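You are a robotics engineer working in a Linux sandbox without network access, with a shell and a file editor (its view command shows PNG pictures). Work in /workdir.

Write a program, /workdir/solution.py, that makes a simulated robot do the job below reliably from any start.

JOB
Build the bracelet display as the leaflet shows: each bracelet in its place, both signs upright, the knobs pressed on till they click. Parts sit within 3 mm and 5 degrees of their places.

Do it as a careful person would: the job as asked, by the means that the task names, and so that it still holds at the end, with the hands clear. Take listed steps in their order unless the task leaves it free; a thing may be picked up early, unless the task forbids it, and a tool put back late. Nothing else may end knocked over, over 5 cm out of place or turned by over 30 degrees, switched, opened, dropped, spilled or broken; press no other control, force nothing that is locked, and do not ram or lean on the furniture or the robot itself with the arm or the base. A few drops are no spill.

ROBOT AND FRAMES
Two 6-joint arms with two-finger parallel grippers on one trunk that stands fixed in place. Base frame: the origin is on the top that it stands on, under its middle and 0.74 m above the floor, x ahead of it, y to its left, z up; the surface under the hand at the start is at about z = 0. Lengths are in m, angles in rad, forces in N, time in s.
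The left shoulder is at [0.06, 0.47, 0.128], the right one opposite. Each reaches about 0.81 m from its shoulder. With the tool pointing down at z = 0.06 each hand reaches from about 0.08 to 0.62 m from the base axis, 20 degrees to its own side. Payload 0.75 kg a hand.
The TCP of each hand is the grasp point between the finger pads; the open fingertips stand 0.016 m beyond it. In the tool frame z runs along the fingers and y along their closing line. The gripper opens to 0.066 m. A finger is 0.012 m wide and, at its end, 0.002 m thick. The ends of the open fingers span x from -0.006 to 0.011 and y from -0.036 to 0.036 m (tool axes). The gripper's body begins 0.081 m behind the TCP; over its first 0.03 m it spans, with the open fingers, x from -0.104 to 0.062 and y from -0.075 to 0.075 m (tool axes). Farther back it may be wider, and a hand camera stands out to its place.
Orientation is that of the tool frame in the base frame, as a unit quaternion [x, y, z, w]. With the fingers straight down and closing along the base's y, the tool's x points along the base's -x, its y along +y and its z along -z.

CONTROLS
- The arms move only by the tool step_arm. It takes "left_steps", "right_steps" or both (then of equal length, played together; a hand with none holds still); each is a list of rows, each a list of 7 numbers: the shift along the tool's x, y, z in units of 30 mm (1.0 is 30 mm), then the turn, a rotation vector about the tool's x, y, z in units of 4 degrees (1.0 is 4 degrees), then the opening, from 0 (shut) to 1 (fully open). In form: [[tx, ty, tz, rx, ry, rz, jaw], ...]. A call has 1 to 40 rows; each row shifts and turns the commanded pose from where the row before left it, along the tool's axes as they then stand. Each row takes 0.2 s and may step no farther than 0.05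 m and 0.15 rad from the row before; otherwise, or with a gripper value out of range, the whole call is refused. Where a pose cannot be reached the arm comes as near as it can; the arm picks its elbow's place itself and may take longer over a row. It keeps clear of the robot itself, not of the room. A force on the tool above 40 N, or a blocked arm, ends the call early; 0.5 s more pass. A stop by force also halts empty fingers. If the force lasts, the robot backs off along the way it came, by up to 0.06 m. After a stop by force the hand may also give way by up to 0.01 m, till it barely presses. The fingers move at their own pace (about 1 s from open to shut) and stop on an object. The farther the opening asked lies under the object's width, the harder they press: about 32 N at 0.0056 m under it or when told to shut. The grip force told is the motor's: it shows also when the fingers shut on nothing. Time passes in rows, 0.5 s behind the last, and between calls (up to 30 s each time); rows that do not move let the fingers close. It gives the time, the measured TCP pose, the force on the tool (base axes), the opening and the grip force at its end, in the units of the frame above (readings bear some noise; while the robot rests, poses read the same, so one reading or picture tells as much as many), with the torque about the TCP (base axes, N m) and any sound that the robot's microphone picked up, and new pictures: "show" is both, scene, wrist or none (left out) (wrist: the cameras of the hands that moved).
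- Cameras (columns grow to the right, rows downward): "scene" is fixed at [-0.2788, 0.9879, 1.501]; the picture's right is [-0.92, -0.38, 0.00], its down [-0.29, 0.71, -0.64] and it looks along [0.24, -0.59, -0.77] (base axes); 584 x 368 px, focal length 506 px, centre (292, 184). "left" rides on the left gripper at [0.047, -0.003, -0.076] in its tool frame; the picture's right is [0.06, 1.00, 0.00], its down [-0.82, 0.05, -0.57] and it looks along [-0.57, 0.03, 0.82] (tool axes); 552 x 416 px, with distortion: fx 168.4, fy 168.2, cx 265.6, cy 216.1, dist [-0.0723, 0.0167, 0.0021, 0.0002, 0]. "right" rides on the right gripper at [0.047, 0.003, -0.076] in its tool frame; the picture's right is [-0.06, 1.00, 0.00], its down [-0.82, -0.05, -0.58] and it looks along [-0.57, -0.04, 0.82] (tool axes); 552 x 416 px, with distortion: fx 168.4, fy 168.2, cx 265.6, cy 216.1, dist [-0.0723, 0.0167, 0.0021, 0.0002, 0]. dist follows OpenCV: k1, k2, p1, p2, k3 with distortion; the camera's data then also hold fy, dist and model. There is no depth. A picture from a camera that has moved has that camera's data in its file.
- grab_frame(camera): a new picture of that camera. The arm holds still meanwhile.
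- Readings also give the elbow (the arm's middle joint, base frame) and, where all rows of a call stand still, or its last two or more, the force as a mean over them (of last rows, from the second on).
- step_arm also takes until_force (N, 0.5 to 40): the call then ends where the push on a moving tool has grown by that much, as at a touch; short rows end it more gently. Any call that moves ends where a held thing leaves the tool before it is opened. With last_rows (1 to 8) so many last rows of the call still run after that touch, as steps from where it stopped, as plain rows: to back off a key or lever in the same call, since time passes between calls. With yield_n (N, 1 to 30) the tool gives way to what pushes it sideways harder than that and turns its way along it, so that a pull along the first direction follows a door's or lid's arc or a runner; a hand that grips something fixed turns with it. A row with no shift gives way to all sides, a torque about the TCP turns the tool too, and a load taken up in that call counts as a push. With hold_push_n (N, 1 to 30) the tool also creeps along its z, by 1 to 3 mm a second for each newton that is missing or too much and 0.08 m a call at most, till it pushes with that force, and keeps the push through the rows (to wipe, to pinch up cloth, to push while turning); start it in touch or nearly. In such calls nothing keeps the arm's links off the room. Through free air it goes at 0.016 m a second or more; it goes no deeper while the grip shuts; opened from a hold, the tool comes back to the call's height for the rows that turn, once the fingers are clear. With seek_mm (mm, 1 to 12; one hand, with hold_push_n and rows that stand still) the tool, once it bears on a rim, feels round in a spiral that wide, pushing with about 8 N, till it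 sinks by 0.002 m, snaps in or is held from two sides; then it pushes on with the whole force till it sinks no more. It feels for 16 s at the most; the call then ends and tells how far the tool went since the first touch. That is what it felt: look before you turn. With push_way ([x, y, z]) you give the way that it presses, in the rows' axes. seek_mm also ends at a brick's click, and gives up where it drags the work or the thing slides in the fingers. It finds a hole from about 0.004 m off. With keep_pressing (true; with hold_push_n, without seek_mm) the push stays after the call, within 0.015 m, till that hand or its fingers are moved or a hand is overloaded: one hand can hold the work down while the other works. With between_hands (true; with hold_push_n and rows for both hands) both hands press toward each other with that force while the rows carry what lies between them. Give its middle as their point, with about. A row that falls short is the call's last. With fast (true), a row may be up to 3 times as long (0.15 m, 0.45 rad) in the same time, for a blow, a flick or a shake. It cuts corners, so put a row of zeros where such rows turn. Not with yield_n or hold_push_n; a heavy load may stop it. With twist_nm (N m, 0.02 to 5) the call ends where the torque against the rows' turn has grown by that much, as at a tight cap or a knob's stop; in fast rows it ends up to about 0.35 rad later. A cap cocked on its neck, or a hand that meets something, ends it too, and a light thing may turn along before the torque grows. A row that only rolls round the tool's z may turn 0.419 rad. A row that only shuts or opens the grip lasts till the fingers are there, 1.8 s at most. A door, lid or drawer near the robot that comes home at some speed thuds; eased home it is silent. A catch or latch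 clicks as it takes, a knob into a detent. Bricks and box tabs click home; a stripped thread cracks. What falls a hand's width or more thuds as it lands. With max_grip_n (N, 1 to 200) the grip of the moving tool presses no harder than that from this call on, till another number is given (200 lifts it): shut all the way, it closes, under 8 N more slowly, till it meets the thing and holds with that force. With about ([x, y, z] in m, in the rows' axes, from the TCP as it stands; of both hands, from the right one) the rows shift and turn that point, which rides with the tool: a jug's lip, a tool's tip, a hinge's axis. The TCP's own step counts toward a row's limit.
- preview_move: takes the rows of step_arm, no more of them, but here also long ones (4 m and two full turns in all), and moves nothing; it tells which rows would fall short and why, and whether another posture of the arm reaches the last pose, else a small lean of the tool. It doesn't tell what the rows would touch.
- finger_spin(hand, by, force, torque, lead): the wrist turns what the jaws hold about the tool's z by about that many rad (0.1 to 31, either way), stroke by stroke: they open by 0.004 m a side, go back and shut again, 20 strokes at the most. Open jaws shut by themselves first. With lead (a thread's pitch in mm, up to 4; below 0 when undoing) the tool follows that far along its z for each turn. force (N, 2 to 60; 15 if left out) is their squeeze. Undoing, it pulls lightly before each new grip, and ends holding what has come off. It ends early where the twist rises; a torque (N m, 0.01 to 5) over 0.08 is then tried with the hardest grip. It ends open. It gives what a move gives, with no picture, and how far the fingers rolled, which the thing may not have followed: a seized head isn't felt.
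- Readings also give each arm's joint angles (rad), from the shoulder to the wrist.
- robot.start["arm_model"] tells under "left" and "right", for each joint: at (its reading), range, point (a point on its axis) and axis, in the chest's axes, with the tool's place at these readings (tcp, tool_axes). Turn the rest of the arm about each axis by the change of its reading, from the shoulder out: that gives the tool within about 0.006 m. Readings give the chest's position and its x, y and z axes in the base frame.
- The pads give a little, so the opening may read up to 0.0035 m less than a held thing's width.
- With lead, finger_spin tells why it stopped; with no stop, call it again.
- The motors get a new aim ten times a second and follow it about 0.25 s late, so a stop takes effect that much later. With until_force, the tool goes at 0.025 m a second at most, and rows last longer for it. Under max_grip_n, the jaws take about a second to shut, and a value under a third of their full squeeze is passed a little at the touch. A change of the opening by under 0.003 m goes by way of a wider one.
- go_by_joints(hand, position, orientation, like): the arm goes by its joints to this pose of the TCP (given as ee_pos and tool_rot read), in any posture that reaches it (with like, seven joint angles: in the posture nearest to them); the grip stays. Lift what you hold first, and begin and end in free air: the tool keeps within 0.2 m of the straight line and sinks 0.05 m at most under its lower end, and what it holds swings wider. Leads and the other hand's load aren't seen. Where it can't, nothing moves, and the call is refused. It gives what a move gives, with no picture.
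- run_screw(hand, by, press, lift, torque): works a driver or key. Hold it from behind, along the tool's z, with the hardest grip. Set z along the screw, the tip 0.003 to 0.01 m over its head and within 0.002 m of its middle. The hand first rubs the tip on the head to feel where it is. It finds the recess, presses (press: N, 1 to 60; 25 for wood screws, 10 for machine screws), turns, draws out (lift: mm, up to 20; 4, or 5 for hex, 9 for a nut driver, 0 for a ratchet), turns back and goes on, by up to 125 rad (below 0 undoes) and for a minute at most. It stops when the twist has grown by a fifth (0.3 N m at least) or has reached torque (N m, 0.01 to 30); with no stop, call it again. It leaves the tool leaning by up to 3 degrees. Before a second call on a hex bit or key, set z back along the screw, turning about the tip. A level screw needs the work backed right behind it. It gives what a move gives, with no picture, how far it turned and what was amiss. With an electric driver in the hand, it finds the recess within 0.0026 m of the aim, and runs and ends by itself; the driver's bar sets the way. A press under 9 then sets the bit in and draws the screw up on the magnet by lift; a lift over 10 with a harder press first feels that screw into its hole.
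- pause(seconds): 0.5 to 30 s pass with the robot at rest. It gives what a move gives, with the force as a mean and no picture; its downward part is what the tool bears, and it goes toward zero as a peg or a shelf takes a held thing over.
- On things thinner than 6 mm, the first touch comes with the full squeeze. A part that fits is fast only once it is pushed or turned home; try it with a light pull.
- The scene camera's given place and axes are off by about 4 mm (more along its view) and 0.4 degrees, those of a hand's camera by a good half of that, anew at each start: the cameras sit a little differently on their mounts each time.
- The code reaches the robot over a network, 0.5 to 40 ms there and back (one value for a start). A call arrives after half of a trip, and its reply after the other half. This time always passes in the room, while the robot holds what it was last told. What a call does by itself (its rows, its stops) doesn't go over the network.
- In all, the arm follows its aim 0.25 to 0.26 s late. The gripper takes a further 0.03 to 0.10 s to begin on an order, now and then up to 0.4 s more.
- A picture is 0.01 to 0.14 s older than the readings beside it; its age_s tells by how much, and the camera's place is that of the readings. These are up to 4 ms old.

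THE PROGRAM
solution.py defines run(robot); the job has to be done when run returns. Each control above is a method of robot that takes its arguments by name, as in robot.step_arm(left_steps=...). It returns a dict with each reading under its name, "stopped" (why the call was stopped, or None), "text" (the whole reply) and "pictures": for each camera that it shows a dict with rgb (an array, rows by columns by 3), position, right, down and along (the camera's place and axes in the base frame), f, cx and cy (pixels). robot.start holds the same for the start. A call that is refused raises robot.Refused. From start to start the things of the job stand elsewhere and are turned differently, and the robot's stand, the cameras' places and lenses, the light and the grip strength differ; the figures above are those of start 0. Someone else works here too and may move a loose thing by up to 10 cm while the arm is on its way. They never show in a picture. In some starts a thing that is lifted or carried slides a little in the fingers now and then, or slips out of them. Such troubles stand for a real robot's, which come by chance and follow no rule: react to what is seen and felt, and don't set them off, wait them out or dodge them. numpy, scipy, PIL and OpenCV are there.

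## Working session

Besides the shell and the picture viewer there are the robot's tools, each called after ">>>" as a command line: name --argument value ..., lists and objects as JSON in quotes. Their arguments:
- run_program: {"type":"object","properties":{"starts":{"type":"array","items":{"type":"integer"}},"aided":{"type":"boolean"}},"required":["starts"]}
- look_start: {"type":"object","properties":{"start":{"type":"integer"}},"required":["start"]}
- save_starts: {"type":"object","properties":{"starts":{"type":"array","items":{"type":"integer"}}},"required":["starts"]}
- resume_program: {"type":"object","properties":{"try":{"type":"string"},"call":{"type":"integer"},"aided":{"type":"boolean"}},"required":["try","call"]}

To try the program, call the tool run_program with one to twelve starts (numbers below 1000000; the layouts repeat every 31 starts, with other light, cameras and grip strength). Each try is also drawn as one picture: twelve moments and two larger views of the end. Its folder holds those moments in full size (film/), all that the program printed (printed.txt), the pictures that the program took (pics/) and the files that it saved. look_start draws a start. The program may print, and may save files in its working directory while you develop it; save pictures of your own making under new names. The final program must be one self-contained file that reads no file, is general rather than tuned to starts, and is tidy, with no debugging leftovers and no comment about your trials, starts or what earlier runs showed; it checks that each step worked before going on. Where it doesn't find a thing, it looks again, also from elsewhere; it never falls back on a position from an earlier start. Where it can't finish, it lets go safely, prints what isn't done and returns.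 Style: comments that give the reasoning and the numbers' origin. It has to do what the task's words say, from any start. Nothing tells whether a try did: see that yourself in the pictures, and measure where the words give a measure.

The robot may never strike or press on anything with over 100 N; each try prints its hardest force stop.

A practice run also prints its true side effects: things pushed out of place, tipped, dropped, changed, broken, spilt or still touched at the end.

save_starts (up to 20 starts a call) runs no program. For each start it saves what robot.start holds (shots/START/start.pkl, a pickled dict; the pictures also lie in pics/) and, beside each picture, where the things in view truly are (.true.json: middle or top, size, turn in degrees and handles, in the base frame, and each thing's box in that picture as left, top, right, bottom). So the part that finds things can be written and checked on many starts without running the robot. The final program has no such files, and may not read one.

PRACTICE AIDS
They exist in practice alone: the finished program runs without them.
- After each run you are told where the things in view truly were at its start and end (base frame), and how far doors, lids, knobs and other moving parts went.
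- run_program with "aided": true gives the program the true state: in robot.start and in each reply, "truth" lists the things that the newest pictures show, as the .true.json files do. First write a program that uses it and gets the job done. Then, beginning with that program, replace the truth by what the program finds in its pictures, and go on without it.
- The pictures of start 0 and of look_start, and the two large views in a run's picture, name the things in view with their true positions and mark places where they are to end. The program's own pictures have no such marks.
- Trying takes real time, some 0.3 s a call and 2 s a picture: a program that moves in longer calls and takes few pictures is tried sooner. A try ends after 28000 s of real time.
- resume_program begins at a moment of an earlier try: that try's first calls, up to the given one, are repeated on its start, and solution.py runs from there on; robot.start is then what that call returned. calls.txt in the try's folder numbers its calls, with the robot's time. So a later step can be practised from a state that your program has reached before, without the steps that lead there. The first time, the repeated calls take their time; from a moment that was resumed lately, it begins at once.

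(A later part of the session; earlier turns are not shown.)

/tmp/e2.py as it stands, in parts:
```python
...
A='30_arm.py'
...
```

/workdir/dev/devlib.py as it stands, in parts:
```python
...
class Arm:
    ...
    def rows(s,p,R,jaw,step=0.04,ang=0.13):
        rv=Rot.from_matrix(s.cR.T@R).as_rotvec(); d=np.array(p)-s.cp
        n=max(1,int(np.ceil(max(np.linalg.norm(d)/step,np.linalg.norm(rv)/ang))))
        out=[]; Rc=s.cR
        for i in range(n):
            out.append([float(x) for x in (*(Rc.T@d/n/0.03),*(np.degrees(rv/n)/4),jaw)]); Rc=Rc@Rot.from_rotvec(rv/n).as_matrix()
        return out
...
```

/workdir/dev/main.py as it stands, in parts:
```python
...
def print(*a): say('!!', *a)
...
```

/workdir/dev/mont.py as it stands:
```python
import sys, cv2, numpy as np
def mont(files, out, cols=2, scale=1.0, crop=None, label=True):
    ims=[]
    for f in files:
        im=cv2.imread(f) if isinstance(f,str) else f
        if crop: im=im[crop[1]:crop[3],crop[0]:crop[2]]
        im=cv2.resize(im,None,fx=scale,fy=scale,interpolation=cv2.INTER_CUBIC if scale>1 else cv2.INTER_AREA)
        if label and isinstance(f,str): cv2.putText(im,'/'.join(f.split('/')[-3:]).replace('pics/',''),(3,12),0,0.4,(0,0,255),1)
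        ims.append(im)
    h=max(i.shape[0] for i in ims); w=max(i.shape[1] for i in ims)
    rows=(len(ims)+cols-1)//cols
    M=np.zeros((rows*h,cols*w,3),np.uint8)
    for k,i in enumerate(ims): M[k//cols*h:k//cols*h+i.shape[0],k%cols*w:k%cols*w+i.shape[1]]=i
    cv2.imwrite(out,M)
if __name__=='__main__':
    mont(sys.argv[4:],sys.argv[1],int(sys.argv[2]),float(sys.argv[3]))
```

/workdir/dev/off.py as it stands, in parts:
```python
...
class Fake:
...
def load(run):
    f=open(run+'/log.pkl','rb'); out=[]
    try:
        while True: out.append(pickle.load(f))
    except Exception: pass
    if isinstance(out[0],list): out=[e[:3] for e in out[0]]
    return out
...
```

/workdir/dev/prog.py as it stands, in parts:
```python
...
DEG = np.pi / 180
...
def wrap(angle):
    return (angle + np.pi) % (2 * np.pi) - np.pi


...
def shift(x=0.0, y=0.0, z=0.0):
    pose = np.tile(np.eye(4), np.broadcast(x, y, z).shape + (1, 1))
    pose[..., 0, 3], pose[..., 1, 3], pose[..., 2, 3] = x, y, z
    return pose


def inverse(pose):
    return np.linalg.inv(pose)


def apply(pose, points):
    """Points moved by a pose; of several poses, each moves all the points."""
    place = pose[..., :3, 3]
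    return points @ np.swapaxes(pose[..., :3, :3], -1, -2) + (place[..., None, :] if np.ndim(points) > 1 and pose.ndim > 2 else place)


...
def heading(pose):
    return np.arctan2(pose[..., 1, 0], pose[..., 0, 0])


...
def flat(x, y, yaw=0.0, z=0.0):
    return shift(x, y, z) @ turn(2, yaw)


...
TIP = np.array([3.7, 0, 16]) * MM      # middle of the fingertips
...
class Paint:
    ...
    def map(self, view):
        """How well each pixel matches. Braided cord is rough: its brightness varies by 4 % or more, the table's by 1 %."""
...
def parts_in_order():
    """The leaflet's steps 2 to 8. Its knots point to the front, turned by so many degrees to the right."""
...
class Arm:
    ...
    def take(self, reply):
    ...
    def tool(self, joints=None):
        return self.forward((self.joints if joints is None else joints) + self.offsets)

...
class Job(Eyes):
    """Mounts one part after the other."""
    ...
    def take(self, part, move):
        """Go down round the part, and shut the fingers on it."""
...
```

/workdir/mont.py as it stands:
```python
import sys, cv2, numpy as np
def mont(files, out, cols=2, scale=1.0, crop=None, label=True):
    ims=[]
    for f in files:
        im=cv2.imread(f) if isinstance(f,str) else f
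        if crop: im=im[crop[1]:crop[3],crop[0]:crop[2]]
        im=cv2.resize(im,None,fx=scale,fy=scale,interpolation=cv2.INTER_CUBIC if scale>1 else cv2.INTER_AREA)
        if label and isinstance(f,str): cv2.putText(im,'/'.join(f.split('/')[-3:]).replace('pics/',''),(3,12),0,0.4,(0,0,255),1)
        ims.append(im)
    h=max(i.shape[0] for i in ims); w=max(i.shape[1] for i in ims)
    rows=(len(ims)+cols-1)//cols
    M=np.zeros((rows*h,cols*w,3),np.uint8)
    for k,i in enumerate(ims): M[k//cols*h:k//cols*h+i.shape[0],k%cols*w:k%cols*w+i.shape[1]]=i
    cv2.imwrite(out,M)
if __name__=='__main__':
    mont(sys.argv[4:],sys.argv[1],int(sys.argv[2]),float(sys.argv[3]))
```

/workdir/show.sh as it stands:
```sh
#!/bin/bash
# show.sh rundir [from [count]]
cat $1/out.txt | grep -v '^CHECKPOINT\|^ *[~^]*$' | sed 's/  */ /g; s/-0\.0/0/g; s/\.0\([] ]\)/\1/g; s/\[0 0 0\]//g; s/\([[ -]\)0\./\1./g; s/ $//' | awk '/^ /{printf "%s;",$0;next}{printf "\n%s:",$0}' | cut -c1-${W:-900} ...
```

```bash
cd /workdir; W=1000 ./show.sh runs/022_start0; W=1000 ./show.sh runs/022_start3
```

```text
begin [8, 8] 1:
display c44 l g0 y270 l24 $0.1: look#1 1.00 [.4 .3 1][.4 0 -4.3] T[1 .7 -.5]; last#2 .99 [.1 -.1 .1] T[1.1 .7 -.6]; held#3 .85 w34.8 [0 .1 -.4][0 1.2 .2] T[1.6 1.1 -.7]; held#4 .83 w34.8 [.2 0 -.1][0 .3 0] T[2.1 1.3 -.6]; held#5 .86 w34.8 [.2 -.1 .3][.1 0 0] T[.9 .9 0]t1; base#6 .97 [.1 -.4 -.2]; catch22 n1 [-.2 .5 13.7]; insert True n8 [.5 -.8 .5]; base#7 .97/0.97 [-.2 -.3 -.6]; look#8 .97 [0 -.7 -.5][.2 -.1 .8] T[-.3 .4 .8];
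display c76 r g0 y0 l24 $0: look#9 .86 [-.6 -1 .9][-.1 -.1 -7.3] T[1.2 -.3 -1.2]; last#10 .99 [.3 -.3 -.2][0 0 .1] T[.9 0 -1]; held#11 .89 w34.3 [-.9 -.2 -1.1][0 2 -.1] T[-.2 .1 -1.1]; held#12 .88 w34.3 [.1 .2 -.5][-.1 .1 0] T[-.5 -1.2 -2.2]; held#13 .84 w34.3 [.3 -.1 -.3][0 .5 0] T[-1.5 -1.6 -1.2]t2; base#14 .90 [-.3 .2 -.2]; catch22 n1 [-.3 -.4 17.1]; insert True n5 [1.2 -.3 .8]; base#15 .93/0.94 [.5 .4 .1]; look#16 .99 [.9 .1 .8][0 -.1 -.1] T[.7 .5 .2];
purple c105 r g0 y180 l24 $2.2: look#17 .94 [.7 .2 0][0 0 .3] T[-.5 -.2 1.4]y0 k53; last#18 .87 [3 -.5 0][0 0 .6] T[-3.5 .3 1.4]y-0 k17; held#19 1.00 w62.7  T[-.5 -.8 1.2]y1; held#20 .96 w62.7  T[-.5 -.4 1.3]y1; held#21 .78 w62.7 [.5 0 0] T[.1 1.1 -.3]y1t1; base#22 .95 [1.1 -.1 .5]; catch65 n1 [.6 -.1 59.8]; held#23 .35 w62.7 [-.6 0 0][0 -1.5 0] T[.2 0 .3]y1; insert True n11 [-.7 1.2 .3]; base#24 .97/0.95 [.2 .5 -.2]; look#25 .94 [1.6 -1.5 0][0 0 3.2] T[.4 .3 -.7]y-1 k73;
purple c139 r g0 y165 l36 $3.1: base#26 .97/0.95 [.4 -.3 .6]; look#27 .94 [.6 -.3 0][0 0 -.4] T[.1 .3 .1]y-1 k78; base#28 .90 [-.9 -.4 .3]; held#29 1.00 w60.9  T[1.9 0 -.7]y-0; base#30 .98/0.96 [1.1 .6 .4]; look#31 .95 [3.1 1 0] T[.8 .7 .4]y-0 k71;
teal c167 l g0 y225 l0 $4.7 relay[140 20]: look#32 .94 [-1 .2 0][0 0 -.9] T[2.7 .1 .3]y0 k88; last#33 .90 [-.2 .9 0][0 0 .1] T[2.9 -.8 .3]y0 k55; held#34 1.00 w60.7  T[3.2 .3 .2]y0; held#35 .92 w60.7  T[3.6 .1 .3]y0; held#36 .77 w60.7 [-.1 0 0][0 -1.5 0] T[2 .9 4]y0t1;
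teal c194 r g0 y315 l24 $2.2: look#37 .96 [1.9 3.2 0][0 0 -.9] T[-.1 -1.3 .6]y1 k55; last#38 .86 [.4 -.7 0][0 0 -100.1] T[-4.8 -2.4 .6]y101 k0; held#39 1.00 w61.1  T[-.1 -1 0]y1; held#40 .93 w61.1  T[-.2 -.8 .2]y1; held#41 .91 w61.1  T[2.5 .5 -.5]y1; base#42 .92 [-1.7 .7 -.3]; catch65 n1 [-1 1.6 59.3]; held#43 .39 w61.1  T[-.1 1.7 -1.4]y1; insert True n10 [.6 .5 1.6]; base#44 .96/1.00 [.1 -.7 1]; look#45 .95 [-.3 -.1 0][0 0 3.6] T[.5 1.4 1.4]y-2 k58;
pink c239 r g0 y135 l-12 $1.4: look#46 .92 [-.7 .8 0][0 0 -2.2] T[2.7 .4 .9]y-1 k87; last#47 .85 [-.5 .2 0][0 0 .2] T[3.2 .2 .9]y-1 k71; held#48 1.00 w60.8  T[2.4 .4 1.3]y-0; held#49 .91 w60.8  T[2.4 .6 1.6]y-0t1; held#50 .63 w60.6 [-3.5 0 9.4][0 -9 0] T[.4 -1 3.7]y-0t2; base#51 .99 [.1 .6 -.4]; catch47 n1 [1.7 1.5 38.2]; held#52 .42 w60.6 [1 0 -2.5] T[.5 -1 -.4]y-0t7; settle [-.8 -1.2 .1]; insert True n21 [.5 .5 3]; base#53 .96/0.96 [1.3 -1 .6]; look#54 .91 [1 -1.8 0][0 0 .2] T[.2 0 .7]y-0 k65;
yellow c286 l g0 y45 l12 $3.3 relay[240 -40]: look#55 .89 [.1 .2 0][0 0 .1] T[2.5 0 .3]y0 k51; last#56 .85 [.1 .2 0][0 0 -4.9] T[2.7 -.3 .3]y5 k8; settle [.5 1 -1]; held#57 1.00 w60.8  T[2.6 -.8 -.1]y-1; held#58 .92 w60.8  T[2.7 -.1 .1]y-1; held#59 .90 w60.8  T[1.8 .2 3.3]y0; settle [-1.7 .8 .4];
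yellow c338 r g0 y225 l0 $0.6: look#60 .85 [.9 -.1 0][0 0 -.4] T[.5 .3 .9]y0 k83; last#61 .88 [-.3 -.1 0][0 0 -.5] T[.8 .3 .9]y1 k55; held#62 1.00 w60.7  T[1.2 -.9 1]y-1; held#63 .82 w60.7 [-.2 0 6][0 -1.5 0] T[1.6 -.2 .5]y-0t2; held#64 .72 w60.7  T[3.6 -.8 0]y0t1; base#65 .97 [-2.2 .7 .6]; catch47 n1 [.4 .3 40.9]; held#66 .48 w60.7 [1 0 .5][0 3 0] T[.8 .9 0]y-0t1; insert True n13 [-.6 -.2 .3]; base#67 .94/0.97 [.8 -.8 .5]; look#68 .82 [2.2 -.2 0][0 0 -.3] T[.5 .4 -.1]y0 k71;
white c379 l g0 y150 l24 $1: look#69 .26 [1 1.4 0][0 0 .6] T[9 -95.6 1.1]y-2 k30;
!! white bracelet: it isn't where it was:
!! find white bracelet [179.4 46.8 0] T[2 -1.5 1.1]y2:
white c393 r g0 y225 l12 $0.9: look#70 .72 [3.8 -1.2 0][0 0 2.2] T[-1.9 -.4 1.1]y0 k63; last#71 .31 [1.4 .4 0][0 0 -1.7] T[-3.2 -.8 1.1]y2 k39; held#72 1.00 w60.6  T[-2.6 -.8 .8]y0; held#73 .90 w60.6  T[-2.8 -.4 1.2]y-0; held#74 .67 w60.6 [.5 0 -.5] T[2.8 .4 -.9]y0t1; base#75 .97 [.8 .3 .6]; settle [-.8 -.7 1.1]; catch29 n1 [-.3 3 22.9]; held#76 .64 w60.6 [-.5 0 1] T[3.1 -.6 .5]y0t1; insert True n15 [-.2 1 -.4]; base#77 .98/0.96 [-.1 0 1]; look#78 .68 [2.6 -.1 0][0 0 2.8] T[-1.1 .3 .1]y-2 k25;
white c439 r g0 y225 l12 $1.7: base#79 .96/0.97 [-.1 -.2 .7]; look#80 .70 [-.3 -.3 0][-.6 .4 -79.7] T[-4.3 -1.2 -.4]y78 k2;
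white c444 r g0 y315 l24 $1.6: base#81 .98/0.99 [.4 .3 .9]; look#82 .70 [.3 .4 0][-.3 .2 -46.2] T[-6.1 0 0]y124 k2;
white c449 r g0 y330 l12 $2: base#83 .99/0.96 [.3 -.5 .9]; look#84 .72 [.3 -.1 0] T[-6.1 -.4 -.1]y124 k2; base#85 .97 [-.5 .3 .5]; held#86 1.00 w62.6  T[-5.2 -1.2 -.8]y124; settle [-.8 -2.8 -3.5]; base#87 .95/0.97 [0 0 .9]; look#88 .67 [-4.2 -4.2 0][.2 .1 115.1] T[.2 .1 .6]y0 k37;
white c490 r g0 y30 l-24 $2.4: base#89 .97/0.99 [.3 0 .5]; look#90 .72 [-.2 .2 0][0 0 .6] T[.6 -.1 .2]y-0 k27; base#91 .99 [-.9 1 1.5]; held#92 1.00 w60.9  T[-.8 0 -1]y-16t1;
!! white bracelet: a pose is out of reach: held#93 .77 w60.9  T[2.6 1.3 -.1]y-18;
white c526 r g0 y195 l24 $2.4: base#94 .98/0.98 [-1.5 -2.6 .8]; look#95 .68 [-1.2 -.6 0][0 .1 -16.5] T[1.6 1.6 -1.2]y-0 k45;
white c531 r g0 y45 l-24 $1.4: base#96 .98/0.98 [.1 -.1 .7]; look#97 .71 [0 0 -.2] T[1.6 1.5 -1.3]y0 k50; settle [-.5 .1 -1.8]; base#98 .98 [-.7 1.1 1.6]; held#99 1.00 w60.8  T[.3 .5 -3.2]y-1;
!! white bracelet: a pose is out of reach: held#100 .77 w60.8 [-.5 0 1] T[.8 0 -1.9]y0; settle [-.3 -1.3 -.7];
white c577 r g0 y210 l24 $1.4: base#101 .96/0.98 [1.1 -.8 .4]; look#102 .69 [1.9 -1.2 0][0 0 -.2] T[.7 .7 -2.4]y-0 k49; base#103 .98 [-.8 .5 .5]; held#104 1.00 w62.7  T[.5 .1 -1.8]y-0; settle [-1.3 -.7 -.5]; base#105 .95/1.00 [.6 -1 .9]; look#106 .68 [.1 -1.2 0][0 0 2.6] T[-.3 -.5 .7]y-1 k30;
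grey c617 r g0 y225 l0 $0.4: look#107 .91 [.7 -.1 0][0 0 -.6] T[2.3 -1.3 .5]y1 k77; last#108 .79 [.4 .6 0][0 0 1.4] T[1.9 -2 .5]y-0 k51; held#109 1.00 w60.8  T[2.2 -1.2 .3]y0; held#110 .94 w60.8  T[2.3 -1.3 .9]y1; held#111 .69 w60.8  T[2.5 -.4 1.2]y0t1; base#112 .98 [-1.4 .7 .3]; catch29 n1 [-.1 .3 23.7]; held#113 .52 w60.8  T[.7 1.5 1.4]y1; insert True n12 [.7 -.3 -1.2]; base#114 .96/0.97 [.7 -.6 0]; look#115 .81 [-.2 -.5 0][0 0 .6] T[.8 1 -.5]y-1 k64;
top c660 r g0 y180 l0 $0.3: look#116 .88 [1.2 -.8 -.5][-6.8 4.9 -1.1] T[0 0 1.4]y-0t8; last#117 .85 [-.4 .1 .6][.1 0 -.2] T[.4 -.1 .8]y0t8; held#118 .85 w11.7 [-.3 .2 -1.4][-.1 .5 .3] T[.1 -.4 1.2]y0t8; held#119 .88 w11.7 [-.1 0 -.8][-.2 -.1 0] T[.6 -.6 .2]y-0t8; held#120 .72 w11.6 [-.1 -.2 3.7][.1 .5 -.1] T[1.7 .1 -1.8]y0t1; base#121 1.00 [-.6 .5 -.2]; catch19 n1 [-1 -.1 11.1]; catch9 n2 [1.8 -.4 5.7]; insert True n6 [-.2 -.5 1.1]; base#122 1.00/1.00 [.3 -.1 .6]; look#123 .74 [.4 -.4 1.1][.2 0 -.1] T[.1 .2 .1]y0;
brass c688 l g0 y45 l-24 $0.2: look#124 1.00 [.4 -1.4 -1.1][0 0 4.3] T[1.7 2.2 2.3]; last#125 .99 [-.5 1.2 0] T[2.3 1 2.3]; settle [1.2 0 1.5]; held#126 .75 w20.8 [-.5 .1 -.2][0 0 .1] T[2.8 .7 2.3]; held#127 .45 w20.8 [-1.1 0 2.1][0 -3.7 0] T[2.9 1.4 3.9]; held#128 .58 w21 [-.1 .1 .9][0 -.4 0] T[1.6 2.6 4.6]t3; base#129 .81 [0 -.4 .2]; catch10 n1 [0 -1 5]; insert True n12 [1.5 1.9 -5.9] snap;
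brass c727 r g0 y225 l-24 $0: look#130 .91 [2.1 1.3 -.2][0 0 1.4] T[-1.2 -.8 1.7]; last#131 .97 [.2 .1 0] T[-1.4 -.9 1.7]; held#132 .79 w20.6 [.3 -.1 .2][0 0 -.1] T[-.2 -.6 1.8]; held#133 .54 w20.6 [-1.2 -.1 2.5][0 -4.3 0] T[-1.2 -1.2 3.7]; held#134 .88 w20.6 [-1 -.2 1.7][-.1 -.2 -.1] T[-.5 -3.3 4.5]t5; base#135 .88 [-.3 .4 -.1]; catch10 n1 [-1.2 .4 3.9]; insert False n9 [-5.2 -1 -4.6];
!! brass knob: it doesn't go into its place: held#136 .96 w20.5 [.3 .2 -.4][0 2 0] T[-1.4 .3 6]t17;
brass c776 r g0 y210 l-24 $0: look#137 .93 [0 .5 -.4][0 0 -.6] T[-1.3 .5 .5]; last#138 1.00 [.1 -.3 0][0 0 .1] T[-1.4 .9 .5]; held#139 .81 w20.9 [-.5 -.1 -.2] T[-1 .1 .8]; held#140 .64 w20.9 [-1.2 0 2.5][0 -4.2 0] T[-1.3 -.1 3.3]; held#141 .76 w20.9 [-1 -.2 1.7][-.1 -.5 -.1] T[-.4 -.3 5.4]t4; base#142 .88 [.3 .3 .3]; catch10 n1 [-.7 -.2 3]; insert True n9 [-3.6 -.7 -5.4] snap;
price c804 r g1 y180 l-24 $3.2 relay[14 0]: look#143 .86 [-.3 .2 .4][0 0 .3] T[.3 1.7 2.3]y-1; last#144 .94 [0 0 -.1] T[.2 1.6 2.4]y-1; held#145 .80 w1.9 [-.5 0 -.2][-.2 .1 .1] T[.7 1.7 2.9]y-0; held#146 .83 w1.9 [-.1 -.1 .2][.3 -.2 -.1] T[.6 2.4 3.1]y0t1; held#147 .91 w1.9 [.5 -.1 -.1][0 1 -.1] T[.7 1.5 .7]y-0; base#148 .82 [-.2 -.2 .2]; catch7 n1 [-.9 -.3 2.7]; insert True n8 [-.5 1.1 .1] snap;
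price c835 r g0 y90 l-12 $0.2: look#149 .96 [-.6 -.8 -.9][0 0 .1] T[-.4 -.5 .9]y-0; base#150 .86 [.4 -.3 -.1]; held#151 .97 w48.8 [-.7 .2 -.2][-.1 -.9 .1] T[.6 -.2 1.3]y0; held#152 .91 w48.8 [.3 -.1 .5][.2 .9 -.2] T[-.4 -.2 1.6]y-1; held#153 .83 w48.8 [-.1 -.1 .2][0 -.3 .1] T[.1 .2 2.3]y0; base#154 .88 [.2 .2 .5]; settle [1.8 1.2 1.4]; catch7 n1 [-.3 -.7 .3]; insert True n10 [-.3 -.6 -1.1] snap; base#155 .95/0.90 [-.1 0 .8]; look#156 .95 [.8 -.1 -.2][0 0 -.3] T[-.4 -.2 .5]y0;
header c868 r g0 y180 l-12 $0.2: look#157 .94 [-1 .6 0][-.1 0 .2] T[1.6 .3 .2]y-0; last#158 .98 [-.1 -.2 -.2][0 0 -.1] T[1.7 .5 .3]y-0; held#159 .98 w1.7 [.4 0 0][0 -.2 .1] T[2.2 .3 0]y-0; held#160 1.00 w1.7 [.5 0 0][-.1 .9 0] T[2 .9 .1]y1; held#161 .83 w1.7 [.2 0 3.3][0 1.6 0] T[-.3 -.6 -2.3]y-0t1; base#162 .80 [-.5 .2 .9]; catch7 n5 [2 -2.1 5.7]; insert False n7 [2 -2.1 5.7] snap; held#163 .68 w1.7 [-.2 -.1 1.8][.2 0 .3] T[-1.2 -1.2 -.1]y0t6; base#164 .82 [.2 -.1 1.2]; catch7 n1 [2.8 .1 3.6]; insert True n8 [2.3 .3 3.2] snap; base#165 .88/0.72 [-.4 .4 .8]; look#166 .85 [-.8 1.6 -.1][-.1 0 .5] T[-.5 0 2.8]y-1t5;
!! The display is built.:
END t 1146.4 cpu 84:
VERDICT disp .8/0/-0/0 disp .8/0/0/0 purp 2.6/0/-10/0 teal 1.6/0/1/0 pink 3.4/0/-11/0 yell 2.6/0/-1/0 whit .7/0/2/0 grey 1.1/0/0/0 top .8/0/0/0 bras .8/0/0/0 bras .8/0/0/0 pric .5/0/0/0 head 1.8/0/0/5:


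begin [8, 8] 1:
display c44 l g0 y270 l24 $0.1: look#1 .97 [-.3 0 .1][.1 0 -3.8] T[-.2 -.8 -.3]; last#2 1.00 [.1 .1 -.1][0 0 -.1] T[-.3 -.9 -.2]; held#3 .88 w34.3 [.3 0 -.4][.1 1.4 .2] T[-.2 -.1 -.2]; held#4 .82 w34.3 [.1 0 -.2][0 .2 0] T[.1 .1 -.1]; held#5 .79 w34.3 [.2 -.1 .6] T[-.6 .1 -.2]t2; base#6 .97 [-.1 .1 -.2]; catch22 n1 [-.2 .8 15.8]; insert True n5 [.3 -.5 .7]; base#7 .98/0.99 [-.4 -.8 -.5]; look#8 .96 [.2 -.5 .9][0 0 .1] T[-.1 -.5 -.6];
display c73 r g0 y0 l24 $0: look#9 .99 [-.6 -.3 .8][0 .1 -9.2] T[.6 -.7 -1]; last#10 1.00 [.2 0 0][.1 .1 0] T[.3 -.7 -1]; held#11 .93 w34.2 [.6 -.3 -.1][.2 .9 -.3] T[.5 -.9 -1.1]; held#12 .93 w34.2 [.2 .1 .2][-.1 .3 0] T[.2 -.5 -1.3]; held#13 .88 w34.2 [.5 0 -.1][-.1 .9 0] T[-.5 -1.3 -.4]t1; base#14 .89 [.5 .8 .1]; catch22 n1 [-.7 .2 16.2]; insert True n10 [.1 -.2 .6]; base#15 .89/0.96 [.2 -.5 0]; look#16 .99 [.5 -.5 .5][0 -.2 -.4] T[.4 .5 .1];
purple c108 r g0 y135 l24 $2.5: look#17 .96 [-.6 -.2 0][0 0 2.2] T[2.5 -.7 2]y0 k74; last#18 .93 [-1.6 1.5 0][0 0 -1.8] T[4 -2.3 2]y2 k29;
!! purple bracelet: stopped in row 1 (right hand): the force on the tool passed its limit at 40 N (the readings are from after the stop); the commanded pose is now the measured one:
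purple c126 r g0 y210 l24 $2.7: look#19 .95 [4.5 1.3 0][0 0 -.3] T[2 0 2]y0 k65; last#20 .90 [-1.1 -.7 0][0 0 2.6] T[3.1 .8 2]y-2 k25;
!! purple bracelet: stopped in row 1 (right hand): the force on the tool passed its limit at 42 N (the readings are from after the stop); the commanded pose is now the measured one:
purple c147 r g0 y225 l24 $3.4: look#21 .95 [.5 -.6 0][0 0 -.8] T[1.5 -.5 2]y1 k66; last#22 .85 [-1.1 -.9 0][0 0 4] T[2.6 .6 2]y-3 k39; held#23 1.00 w60.8  T[1.8 .6 1.7]y2; held#24 .94 w60.8  T[1.9 .4 1.6]y1t1; held#25 .88 w60.8  T[1.1 2 -1.3]y2t1; base#26 .95 [-.4 .4 -.2]; catch65 n1 [1.5 -1.3 59.7]; held#27 .41 w60.8 [-.1 0 -.5][0 -1.5 0] T[-.2 1.2 -1.3]y2t1; insert True n14 [.1 -.9 1.8]; base#28 .95/1.00 [1.1 -.3 -1.2]; look#29 .96 [0 1.9 0][0 0 1.8] T[-.1 .3 -.9]y-1 k70;
purple c194 r g0 y150 l36 $3: base#30 .96/1.00 [0 -.1 -1.3]; look#31 .95 [-.2 -.1 0][0 0 .2] T[.1 .3 -1.1]y-1 k74; base#32 .97 [-.1 .3 -.4]; held#33 1.00 w62.8  T[.9 -.4 -1.1]y1; base#34 .95/1.00 [.4 -.4 -1]; look#35 .96 [1 -1.7 0][0 0 1.5] T[.3 -.3 -.5]y-0 k73;
teal c225 r g0 y150 l24 $2.4: look#36 .89 [1.8 -.4 0][0 0 -1] T[-1.7 -.7 1.4]y2 k44; last#37 .81 [.4 -.1 0][0 0 -1.8] T[-2 -.5 1.4]y4 k30; held#38 1.00 w62.7  T[-1.3 -1 1.4]y2; held#39 .95 w62.7  T[-.5 -1.4 1.8]y3; held#40 .73 w62.7 [-.1 0 .5][0 -1.5 0] T[4 -3 -1.4]y2t1; base#41 .99 [-.9 .2 -.6]; catch65 n1 [-.3 1.2 60.1]; held#42 .33 w62.7 [-.1 0 -1][0 -1.5 0] T[2.7 -2.5 -1.2]y2t2; insert True n15 [.4 .1 1.1]; base#43 .96/0.99 [0 .3 -.3]; look#44 .97 [1.1 -1.7 0][0 0 3.7] T[.6 .2 -.1]y-1 k58;
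teal c272 r g0 y315 l36 $3.4: base#45 .96/0.99 [-.2 -.1 -.4]; look#46 .96 [-.2 .1 0][0 0 .1] T[.6 .1 -.2]y-1 k54; base#47 .90 [.1 .5 -.2]; held#48 1.00 w60.9  T[.2 .9 -1.1]y-1; base#49 .93/0.99 [-.4 .3 -.4]; look#50 .96 [-1.2 -.4 0][0 0 .1] T[-.2 .9 -.7]y-2 k55;
pink c301 r g0 y225 l12 $0.7: look#51 .96 [0 -.8 0][0 0 -1] T[1.5 -2 1.1]y1 k76; last#52 .92 [-.7 -.7 0][0 0 1.2] T[2.1 -1.2 1.1]y0 k47; held#53 1.00 w60.4  T[1.2 -1.8 1.1]y0; held#54 .87 w60.4  T[1.8 -1.3 1.1]y1; held#55 .92 w60.4  T[.3 1 0]y1t1; base#56 .90 [.2 -.1 -.6]; catch47 n1 [.4 .5 40.2]; held#57 .59 w60.4 [-.6 0 0][0 -1.5 0] T[.2 .6 -1.2]y1t1; insert True n13 [-1.3 -1.3 1.4]; base#58 .96/0.97 [.3 -.1 -.6]; look#59 .95 [1.9 1 0][0 0 -1.1] T[-.8 .9 .2]y2 k67;
yellow c343 l g0 y225 l12 $3.6 relay[100 -40]: look#60 .83 [.1 1 0][0 0 1.4] T[0 1 -.6]y0 k84; last#61 .77 [0 -.2 0] T[.1 1.2 -.6]y0 k49; held#62 1.00 w60.7  T[-.3 .3 -1.1]y0; held#63 .94 w60.7  T[.5 .7 -.3]y0; held#64 .70 w60.7  T[.4 -.6 1.3]y0;
yellow c381 r g0 y315 l-12 $0.7: look#65 .92 [.6 .7 0][0 0 .4] T[.4 -1.3 1.6]y-0 k78; last#66 .91 [.1 .2 0][0 0 -.1] T[.3 -1.4 1.6]y-0 k54; held#67 1.00 w60.6  T[.2 -1 1.5]y-0; held#68 .91 w60.7 [0 0 -.5] T[-.1 -1.3 1.4]y-0; held#69 .60 w60.7 [-.5 0 1][0 1.5 0] T[2.7 -.1 -.9]y-0t1; base#70 .92 [-.3 .1 -.4]; catch47 n1 [.8 .7 41.5]; held#71 .51 w60.7 [1 0 -2] T[1.2 1 -2.2]y0t2; insert True n11 [-.9 -.2 2]; base#72 .94/0.97 [0 0 -.1]; look#73 .90 [1.8 0 0][0 0 -.6] T[.2 1.4 -.1]y1 k72;
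white c423 r g0 y225 l12 $0.9: look#74 .55 [1.5 -2.9 0][0 0 1.9] T[-2.3 2.6 .8]y-1 k48; last#75 .33 [.5 -1.4 0][0 0 4.9] T[-3.1 4.1 .8]y-6 k25; held#76 1.00 w61  T[-2.7 2.3 .8]y-1; held#77 .82 w61 [0 0 -.5] T[-1.6 2.5 .5]y-1t1; held#78 .71 w61 [0 0 1] T[3.7 1.8 .1]y-1t1; base#79 .97 [.2 -.2 -.3]; catch29 n1 [1.4 2.4 20.8]; held#80 .64 w61  T[3.3 1.2 .8]y-1; settle [-.7 -2.3 -1.5]; insert True n15 [-.1 1.9 -.8]; base#81 .95/0.99 [-.2 -.5 .1]; look#82 .68 [3.3 -2.8 0][0 0 1] T[-.7 .5 .1]y-1 k21;
white c469 r g0 y315 l12 $1.5: base#83 .93/0.98 [.1 0 .1]; look#84 .60 [1.4 -.2 0][0 0 1.1] T[-1.9 .7 .1]y-2 k8; base#85 .96 [.1 1.2 -.1]; held#86 1.00 w60.8  T[-.7 1.5 .6]y-1; base#87 .94/1.00 [.2 -1 -.4]; look#88 .66 [-.3 -.3 0][0 0 -2.7] T[.4 .3 -.4]y2 k39;
grey c511 r g0 y135 l0 $0.4: look#89 .93 [.5 .3 0][0 0 -.1] T[2.1 -1.6 .7]y1 k84; last#90 .90 [-.7 1.1 0][0 0 1.1] T[2.9 -2.6 .7]y-0 k49; held#91 1.00 w60.4  T[1.8 -.7 .5]y1; held#92 .83 w60.4 [0 0 .5] T[2.4 -1.2 1]y1; held#93 .68 w60.4  T[1.8 .1 -.3]y1t1; base#94 .95 [-.8 .4 .7]; catch29 n1 [1.7 -1 22.7]; held#95 .47 w60.4 [0 0 -.5] T[.7 .5 .7]y1t1; insert True n13 [.3 -.8 -.6]; base#96 .95/1.00 [.3 .1 -.2]; look#97 .84 [-.3 -.2 0][0 0 .9] T[.9 1.9 -1.2]y0 k63;
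top c551 r g0 y180 l0 $0.1: look#98 .91 [-.8 .1 -.1][9.8 .9 -.7] T[.8 -.8 1.6]y0; last#99 .81 [-.2 .3 -.3][-.1 .1 .2] T[1 -1.1 1.9]y0; held#100 .76 w11.7 [.1 .1 -.7][-.4 .4 0] T[.7 -.5 1.5]y0t2; held#101 .92 w11.7 [.2 -.1 -.7][0 .1 .1] T[1.3 -1.3 .5]y1t2; held#102 .75 w11.7 [0 -.1 -.4][0 .5 .1] T[1.3 .9 -1.9]y1; base#103 1.00 [-.2 0 -.4]; catch19 n1 [-1 .1 12]; catch9 n2 [1.2 -1 2.8]; insert True n9 [-.2 .5 1.9]; base#104 1.00/0.99 [.1 -.2 -.1]; look#105 .78 [-.3 -.4 1.2][.4 0 -.2] T[.1 .9 -.4]y0;
brass c585 r g0 y330 l-24 $0: look#106 .99 [.6 .1 -.4][0 0 .5] T[-1 -.9 2.2]; last#107 .94 [.1 .1 0] T[-1.1 -1 2.2]; held#108 .71 w20.7 [-.6 -.1 -.2][0 .1 0] T[-.5 -1.6 1.8]; held#109 .83 w20.7 [-.5 0 1.1][0 .4 0] T[-.7 -1.8 2.8]; held#110 .51 w20.7 [-.3 .1 .7][0 .1 0] T[0 -.6 1.4]t1; base#111 .82 [.6 .7 .8]; settle [-.3 1.1 -.8]; catch10 n1 [-2.1 -1 6]; insert False n14 [-.4 -3.1 3.8];
!! brass knob: it doesn't go into its place: held#112 .70 w19.8 [.2 -.1 -.4][-.1 -.3 0] T[-.8 -.7 5.2]t1;
brass c639 r g0 y345 l-24 $0: look#113 1.00 [-2.3 -1.7 .1][0 0 .4] T[-.2 -.6 1]; last#114 .91 [0 .5 0] T[-.2 -1.1 1]; held#115 .74 w20.9 [.7 0 .4][0 -.1 0] T[0 -.9 1.1]; held#116 .75 w20.9 [-.4 -.1 1] T[-1 -.8 1.6]; held#117 .65 w20.9 [-.5 .1 1.2][.1 .8 0] T[-.4 .4 3.8]; base#118 .85 [-.5 -.2 .5]; catch10 n1 [-.4 .1 6.3]; insert False n12 [4.4 -2 -3.7];
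!! brass knob: it doesn't go into its place: held#119 .86 w20.9 [-.2 -.1 .3][0 -1.4 0] T[-1 -1 5.7]t9; settle [.2 -1 -.3];
brass c694 r g0 y315 l-24 $0.1: look#120 .99 [-2.7 -2.7 -.6][0 0 1.4] T[-1 -1.1 1.6]; last#121 .97 [.1 .1 0] T[-1.1 -1.2 1.6]; held#122 .70 w21.1 [-.2 0 0] T[-1.2 -1.7 1.5]; held#123 .85 w21.1 [-.4 -.1 .9][0 -.2 0] T[-1.1 -1.5 1.9]; held#124 .56 w21.1 [-.4 0 .8][0 -.4 0] T[-1.2 .5 2.9]; base#125 .83 [0 .1 .3]; catch10 n1 [.2 0 3.5]; insert True n6 [1.4 -1.5 -2.5] snap;
brass c726 r g0 y300 l-24 $0: look#126 1.00 [1.1 .2 -.7][0 0 -1.9] T[-.9 -.5 1.1]; last#127 .88 [0 .1 0][0 0 -.1] T[-.9 -.6 1.1]; held#128 .71 w20.8 [1.3 0 .7][-.1 -.1 .1] T[-.1 -1.6 2.1]; held#129 .77 w20.8 [-.3 .1 .9][.1 5.7 0] T[-.8 -1 2.6]; held#130 .48 w20.8 [-1.3 .2 4][.1 -.2 .1] T[.4 .3 6.9]t6; base#131 .85 [-.5 -.3 -.2]; catch10 n1 [.1 0 5.7]; insert False n13 [.6 -2 .5];
!! brass knob: it doesn't go into its place: held#132 .94 w20.6 [.4 -.3 -1.3][-.1 .1 0] T[-1.3 -1.1 7.7]t5;
brass c774 r g0 y315 l-24 $0: look#133 1.00 [.4 .2 -.6][0 0 -.3] T[-1.6 .2 2.2]; last#134 .97 [0 .1 0][0 0 -.1] T[-1.7 0 2.2]; held#135 .71 w21.2 [.2 0 .1] T[-1.2 -1.2 2.9]; held#136 .81 w21.2 [-.8 -.1 2.3][0 5.6 0] T[-1.5 .2 4.5]; held#137 .72 w21.2 [-.6 .1 1.2][.1 -.1 0] T[.6 1.5 5.2]t5; base#138 .88 [.4 .1 -.2]; catch10 n1 [-.7 -.8 3.7]; insert True n9 [1.3 -2.8 -5.6] snap;
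price c805 r g0 y90 l-24 $1.1: look#139 .84 [-1.7 .4 -.1][0 0 .4] T[1.9 -.2 1]y-0; last#140 .95 [0 .1 0][0 0 -.3] T[1.9 -.3 1.1]y0; held#141 .98 w49 [-.1 0 -.1][-.1 0 .4] T[2.1 .5 1.3]y0; held#142 .87 w49 [.4 0 -1.2][.1 -.2 -.1] T[2.8 .6 -.1]y0t1; held#143 1.00 w49 [.2 0 -.7][.2 -.4 -.4] T[-.7 .8 -6]y1; base#144 .75 [.4 -.4 .6]; catch7 n5 [1.5 -1 5]; insert False n13 [1.5 -1 5] snap; held#145 .96 w49 [.8 0 -1.8][0 0 -.2] T[.1 -1.6 -7]y-0t1; base#146 .77 [-.7 .2 .5]; catch7 n5 [4.9 -4.3 11.7]; insert False n10 [4.9 -4.3 11.7] snap; held#147 .95 w49 [-3.3 0 -.7][0 -5.9 -.1] T[-.1 -.8 -5.9]y-0t6; base#148 .74 [.3 .3 .6]; catch7 n5 [1.1 -1.7 5.2]; insert False n7 [1.1 -1.7 5.2] snap; held#149 1.00 w49 [-4.9 .1 3.5][.1 -5.9 -.4] T[1.8 -.4 .5]y1t6; base#150 .76 [-1.2 -.4 .7]; catch7 n1 [-.6 -.5 .6]; insert True n5 [-.3 -.5 -.3] snap; base#151 .77/0.67 [.1 .5 -.9]; look#152 .98 [.5 -.5 -.1] T[.1 -.6 -1.3]y0;
header c873 r g0 y180 l-12 $0.1: look#153 .94 [-4.5 -.9 -.5][0 -.1 .2] T[5.9 .6 -.6]y0t7; last#154 .68 [1.2 2.3 .1][0 .1 2.1] T[4.7 -1.7 -.7]y-2t7; held#155 .90 w1.8 [.1 .2 -.1][-.3 .2 .2] T[3.7 -1.1 -.9]y1; held#156 .72 w1.8 [.3 .8 0][-.7 .6 -.4] T[4.4 -.3 -.2]y0t1; held#157 .71 w1.8 [.5 .3 -.2][-.3 .6 -.3] T[.8 -1.6 .2]y1t2; base#158 .82 [-.7 -.2 -.5]; catch7 n5 [2.6 -.5 1.2]; insert True n13 [.4 -1.1 .9] snap; base#159 .88/0.76 [.1 .4 -.1]; look#160 .88 [-.8 -.1 -.8][0 -.1 .6] T[-.1 .3 1.3]y0;
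!! The display is built.:
END t 1062.2 cpu 71:
VERDICT disp .6/0/0/0 disp .6/0/0/0 purp 3.4/0/2/0 teal .6/0/-1/0 pink 2.8/0/1/0 yell 2.6/0/0/0 whit .4/0/-2/0 grey 1.4/0/1/0 top .5/0/0/0 bras .6/0/-0/0 bras .6/0/-0/0 pric 1.4/0/0/0 head 1.5/0/1/0:
```

View /workdir/runs/022_start3/film.png

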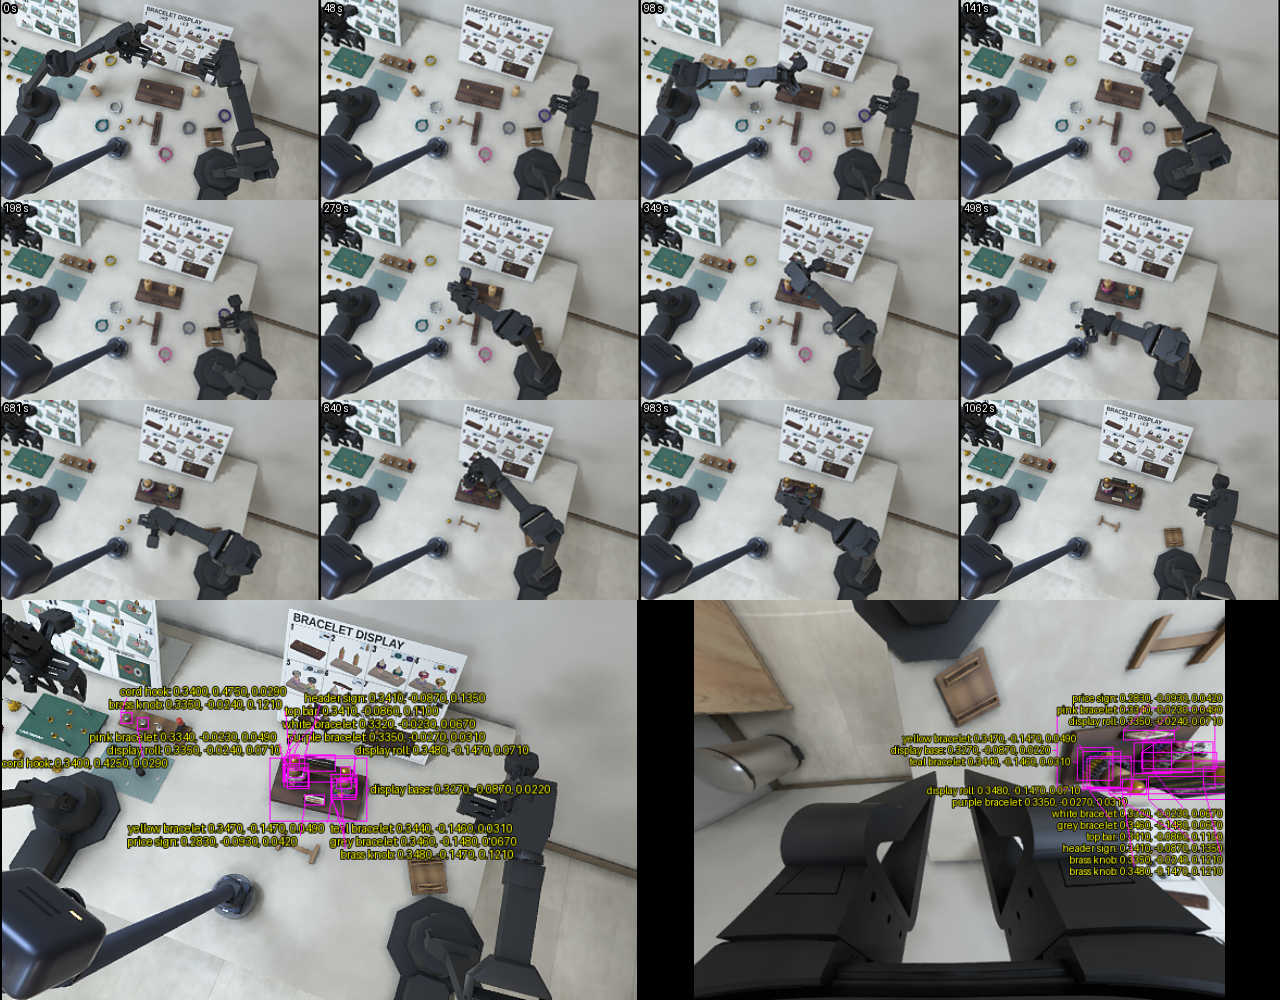

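```bash
cd /workdir && cat dev/t40.py; cat dev/logtail.py | head -50; cat > dev/t44.py <<'E'
from off import *
run=sys.argv[1]; log=load(run); last={}; n=0; k=0
for e in log:
    if e[0]=='note': k=e[2]['k']; continue
    if e[0]=='refused': continue
    n+=1; r=e[2]; t=r.get('truth') or []; t=t['things'] if isinstance(t,dict) else t
    if not r['pictures']: continue
    b=[x for x in t if x['name']=='display base']
    if not b: continue
    B=flat(b[0]['centre'][0],b[0]['centre'][1],(b[0]['yaw']+90)*DEG)
    for p in parts_in_order():
        if not isinstance(p,Bracelet): continue
        for x in t:
            if x['name']!=p.name: continue
            G=B@p.place; c=np.array(x['centre']); yaw=x['yaw']*DEG; c[:2]-=.003*np.array([np.cos(yaw),np.sin(yaw)])
            d=apply(inverse(B@shift(*p.place[:3,3])),c-[0,0,.009])*1e3
            if np.linalg.norm(d)>10: continue
            v=np.r_[d,wrap(yaw-heading(G))/DEG]
            if p.name not in last or np.abs(v-last[p.name])[:2].max()>1.1 or abs(v-last[p.name])[3]>1.5:
                print('k%d'%k,p.name[:4],v.round(1),x['tilt'],end='; '); last[p.name]=v
print()
E
python3 dev/t44.py runs/022_start0; python3 dev/t44.py runs/022_start3
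```

```text
from off import *
import sys
log=load(sys.argv[1]); k0,k1=map(int,sys.argv[2:4]); job=Job(Fake(log[0][2])); A={a.side:a for a in job.arms}; on=False
for e in log:
    if e[0]=='note':
        if e[2]['k']==k0: on=True; n=e[2]; a=A[n['side']]; a.offsets=n['offsets']; B=n['pose']; H=n['held']
        if e[2]['k']==k1: break
    elif on and e[0]=='step_arm':
        a.take(e[2]); rows=np.array(e[1][a.side+'_steps'])
        print(len(rows),rows[:,:3].sum(0)*30,(inverse(B)@a.tool()@H)[:3,3]*1e3,e[2][a.side+'_contact_force'],'w%.1f'%(a.opening*1e3),e[2].get('heard',''),'%.1f'%e[2]['t'])


import pickle as _pickle, time as _time
class Logged:
    """dev only: records every call (without pixels; they are in pics/)"""
    def __init__(s, robot):
        s.r = robot; s.start = robot.start; s.Refused = robot.Refused; s.f = open('log.pkl', 'wb'); s.n = 0; s.truth = []; s.put('start', {}, robot.start)
    def put(s, n, k, r):
        s.t = r.get('t') or getattr(s, 't', 0); t = r.get('truth'); s.truth = (t['things'] if isinstance(t, dict) else t) if t else s.truth
        r = dict(r); r['pictures'] = {c: dict(p, rgb=cv2.imencode('.png', p['rgb'])[1]) for c, p in r.get('pictures', {}).items()}
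        _pickle.dump((n, k, r), s.f); s.f.flush()
    def note(s, name, **k): _pickle.dump(('note', name, k), s.f)
    def __getattr__(s, n):
        def f(**k):
            try: r = getattr(s.r, n)(**k)
            except s.Refused as e:
                _pickle.dump(('refused', k, str(e)), s.f); raise
            s.n += 1; s.put(n, k, r); return r
        return f
_out = open('out.txt', 'w', buffering=1)
def say(*a): _out.write(' '.join(map(str, a)) + '\n')
np.set_printoptions(linewidth=200, suppress=True, precision=1)
k23 purp [ 1.7 -1.6  0.   2. ] 0; k28 purp [ 3.6 -1.6  0.   3. ] 0; k29 purp [2.7 1.3 0.  0. ] 0; k43 teal [-0.3  1.8  0.   1. ] 0; k52 pink [ 0. -1.  0.  0.] 0; k66 yell [2. 1. 0. 0.] 0; k76 whit [ 1.7 -0.2  0.   1. ] 0; k86 whit [ -4.  -4.   0. 115.] 0; k91 purp [ 2.8 -0.9  0.  -3. ] 0; k91 pink [-1.  -2.2  0.  -4. ] 0; k91 whit [-4.2 -5.1  0.  99. ] 1; k93 whit [-2.1 -1.3  0.  98. ] 0; k103 whit [-3.1 -3.3  0.  97. ] 0; k104 purp [  0.9  -2.4   0.  -10. ] 0; k104 pink [ -3.   -3.8   0.  -12. ] 0; k104 whit [-1.2 -0.4  0.   1. ] 0; k113 grey [-0.4  1.1  0.   0. ] 0; 
k27 purp [-0.6  2.5  0.   1. ] 0; k32 purp [0.3 2.5 0.  3. ] 0; k33 purp [ 0.9 -1.6  0.   1. ] 0; k42 teal [ 1.3 -1.8  0.   3. ] 0; k48 teal [-1.6  0.3  0.  -2. ] 0; k57 pink [0.8 2.2 0.  1. ] 0; k71 yell [1.7 1.3 0.  0. ] 0; k80 whit [ 2.2 -2.3  0.   0. ] 0; k85 whit [ 3.4 -0.4  0.   1. ] 0; k86 whit [-0.5  0.9  0.  -1. ] 0; k95 grey [0.3 1.8 0.  1. ] 0; k144 pink [2.7 1.  0.  1. ] 0; k146 purp [ 3.  -0.8  0.   2. ] 0; k158 whit [ 0.3 -0.2  0.  -2. ] 0; 
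```

```bash
cd /workdir && cat > dev/t45.py <<'E'
from off import *
log=load(sys.argv[1]); k0,k1=map(int,sys.argv[2:4]); job=Job(Fake(log[0][2])); A={a.side:a for a in job.arms}; on=False
for e in log:
    if e[0]=='note':
        if e[2]['k']==k0: on=True; n=e[2]; a=A[n['side']]; a.offsets=n['offsets']; B=n['pose']
        if e[2]['k']==k1: break
    elif on and e[0]=='step_arm':
        a.take(e[2]); rows=np.array(e[1][a.side+'_steps'])
        print(len(rows),(rows[:,:3].sum(0)*30).round(0),(apply(a.tool(),TIP)-B[:3,3]).round(4)*1e3,e[2][a.side+'_contact_force'],'w%.1f'%(a.opening*1e3),'j%.1f'%rows[-1,6],e[2].get('heard',''),'STOP' if e[2]['stopped'] else '')
E
python3 dev/t45.py runs/022_start3 18 19 | head -14; python3 dev/t45.py runs/022_start3 22 24 | head -14; CROP=150,60,400,300 python3 dev/ov.py 022_start3 4 1.2 18 23 24 27 2>&1 | tail -1; cat dev/ov.py
```

```text
4 [12. -2. 25.] [-7.3 15.  13.2] [1.3, 0.0, 27.5] w65.6 j1.0  
1 [ 1. -0. -0.] [-6.3 15.2 13.1] [4.4, 1.6, 31.4] w65.7 j1.0  
1 [ 5. -5.  4.] [-6.5 16.2 13.8] [-2.0, 0.2, 3.3] w66.0 j1.0  STOP
1 [0. 0. 0.] [-6.3 16.2 13.9] [-1.1, -0.3, 4.4] w66.0 j1.0  
3 [-17.   7. -36.] [-6.9 18.4 44.7] [1.5, -0.6, -7.2] w66.1 j1.0  
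3 [-10.   2. -29.] [-8.1 20.  76.6] [0.0, 1.1, -6.6] w66.1 j1.0  
3 [-10.   2. -30.] [-10.3  21.9 108.7] [0.7, 1.7, -6.2] w66.1 j1.0  
3 [-10.   2. -31.] [-11.7  23.6 140.9] [1.0, 0.4, -5.4] w66.1 j1.0  
1 [0. 0. 0.] [-11.8  23.5 141.4] [2.1, 0.9, -6.0] w66.1 j1.0  
12 [-54.  -2.  36.] [ 39.4   6.8 119.8] [-8.3, -1.0, -2.7] w66.1 j1.0  
13 [80. -4. 58.] [-18.7 -10.5  43.3] [7.7, -0.6, -1.3] w66.1 j1.0  
4 [19.  5. 26.] [-16.4 -15.7   2.3] [0.7, -0.2, 5.3] w66.2 j1.0  
1 [-11.  -5.  -7.] [-14.  -15.    3.4] [-0.5, -0.5, -5.8] w66.2 j1.0  
1 [ 0. -1. -0.] [-13.  -14.5   4. ] [0.2, -1.2, -6.0] w66.2 j1.0  
1 [6. 3. 1.] [-14.4 -17.9   2.5] [8.7, -1.1, -2.7] w66.2 j1.0  
1 [-6. -2. -1.] [-14.  -16.1   3.3] [0.3, -0.8, -7.4] w66.2 j1.0  
4 [-16.   3.  15.] [-1.6  1.6  2.7] [-7.4, 0.1, 1.6] w66.2 j1.0  
1 [ 0. -0. -0.] [-1.2  1.8  2.1] [-7.3, -0.7, 1.2] w66.2 j1.0  
1 [-5. -4. -7.] [0.7 0.8 5.1] [0.6, 1.2, -7.1] w66.2 j1.0  
1 [0. 0. 0.] [2.6 0.5 6.4] [2.0, 1.6, -0.1] w60.8 j0.0  
5 [-19.   0. -38.] [ 2.8 -0.  45.4] [0.5, 0.0, -7.6] w60.8 j0.0  
# python3 dev/ov.py run cols scale k[:half] ... : montage of overlays (crop with x0,y0,x1,y1 as env CROP)
import sys,os,glob,cv2; sys.path.insert(0,'/workdir/dev')
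from mont import mont
run=glob.glob('/workdir/runs/%s*'%sys.argv[1])[0]; ims=[]
x0,y0,x1,y1=map(int,os.environ.get('CROP','0,0,1104,700').split(','))
for k in sys.argv[4:]:
    k,_,h=k.partition(':'); im=cv2.imread(glob.glob('%s/o%03d*'%(run,int(k)))[0])
    for i in ([int(h)] if h else range(im.shape[1]//1104)):
        c=im[y0:y1,i*1104+x0:i*1104+x1].copy(); cv2.putText(c,k,(5,30),0,1,(0,0,255),2); ims.append(c)
mont(ims,'/workdir/tmp/a.png',int(sys.argv[2]),float(sys.argv[3]))
```

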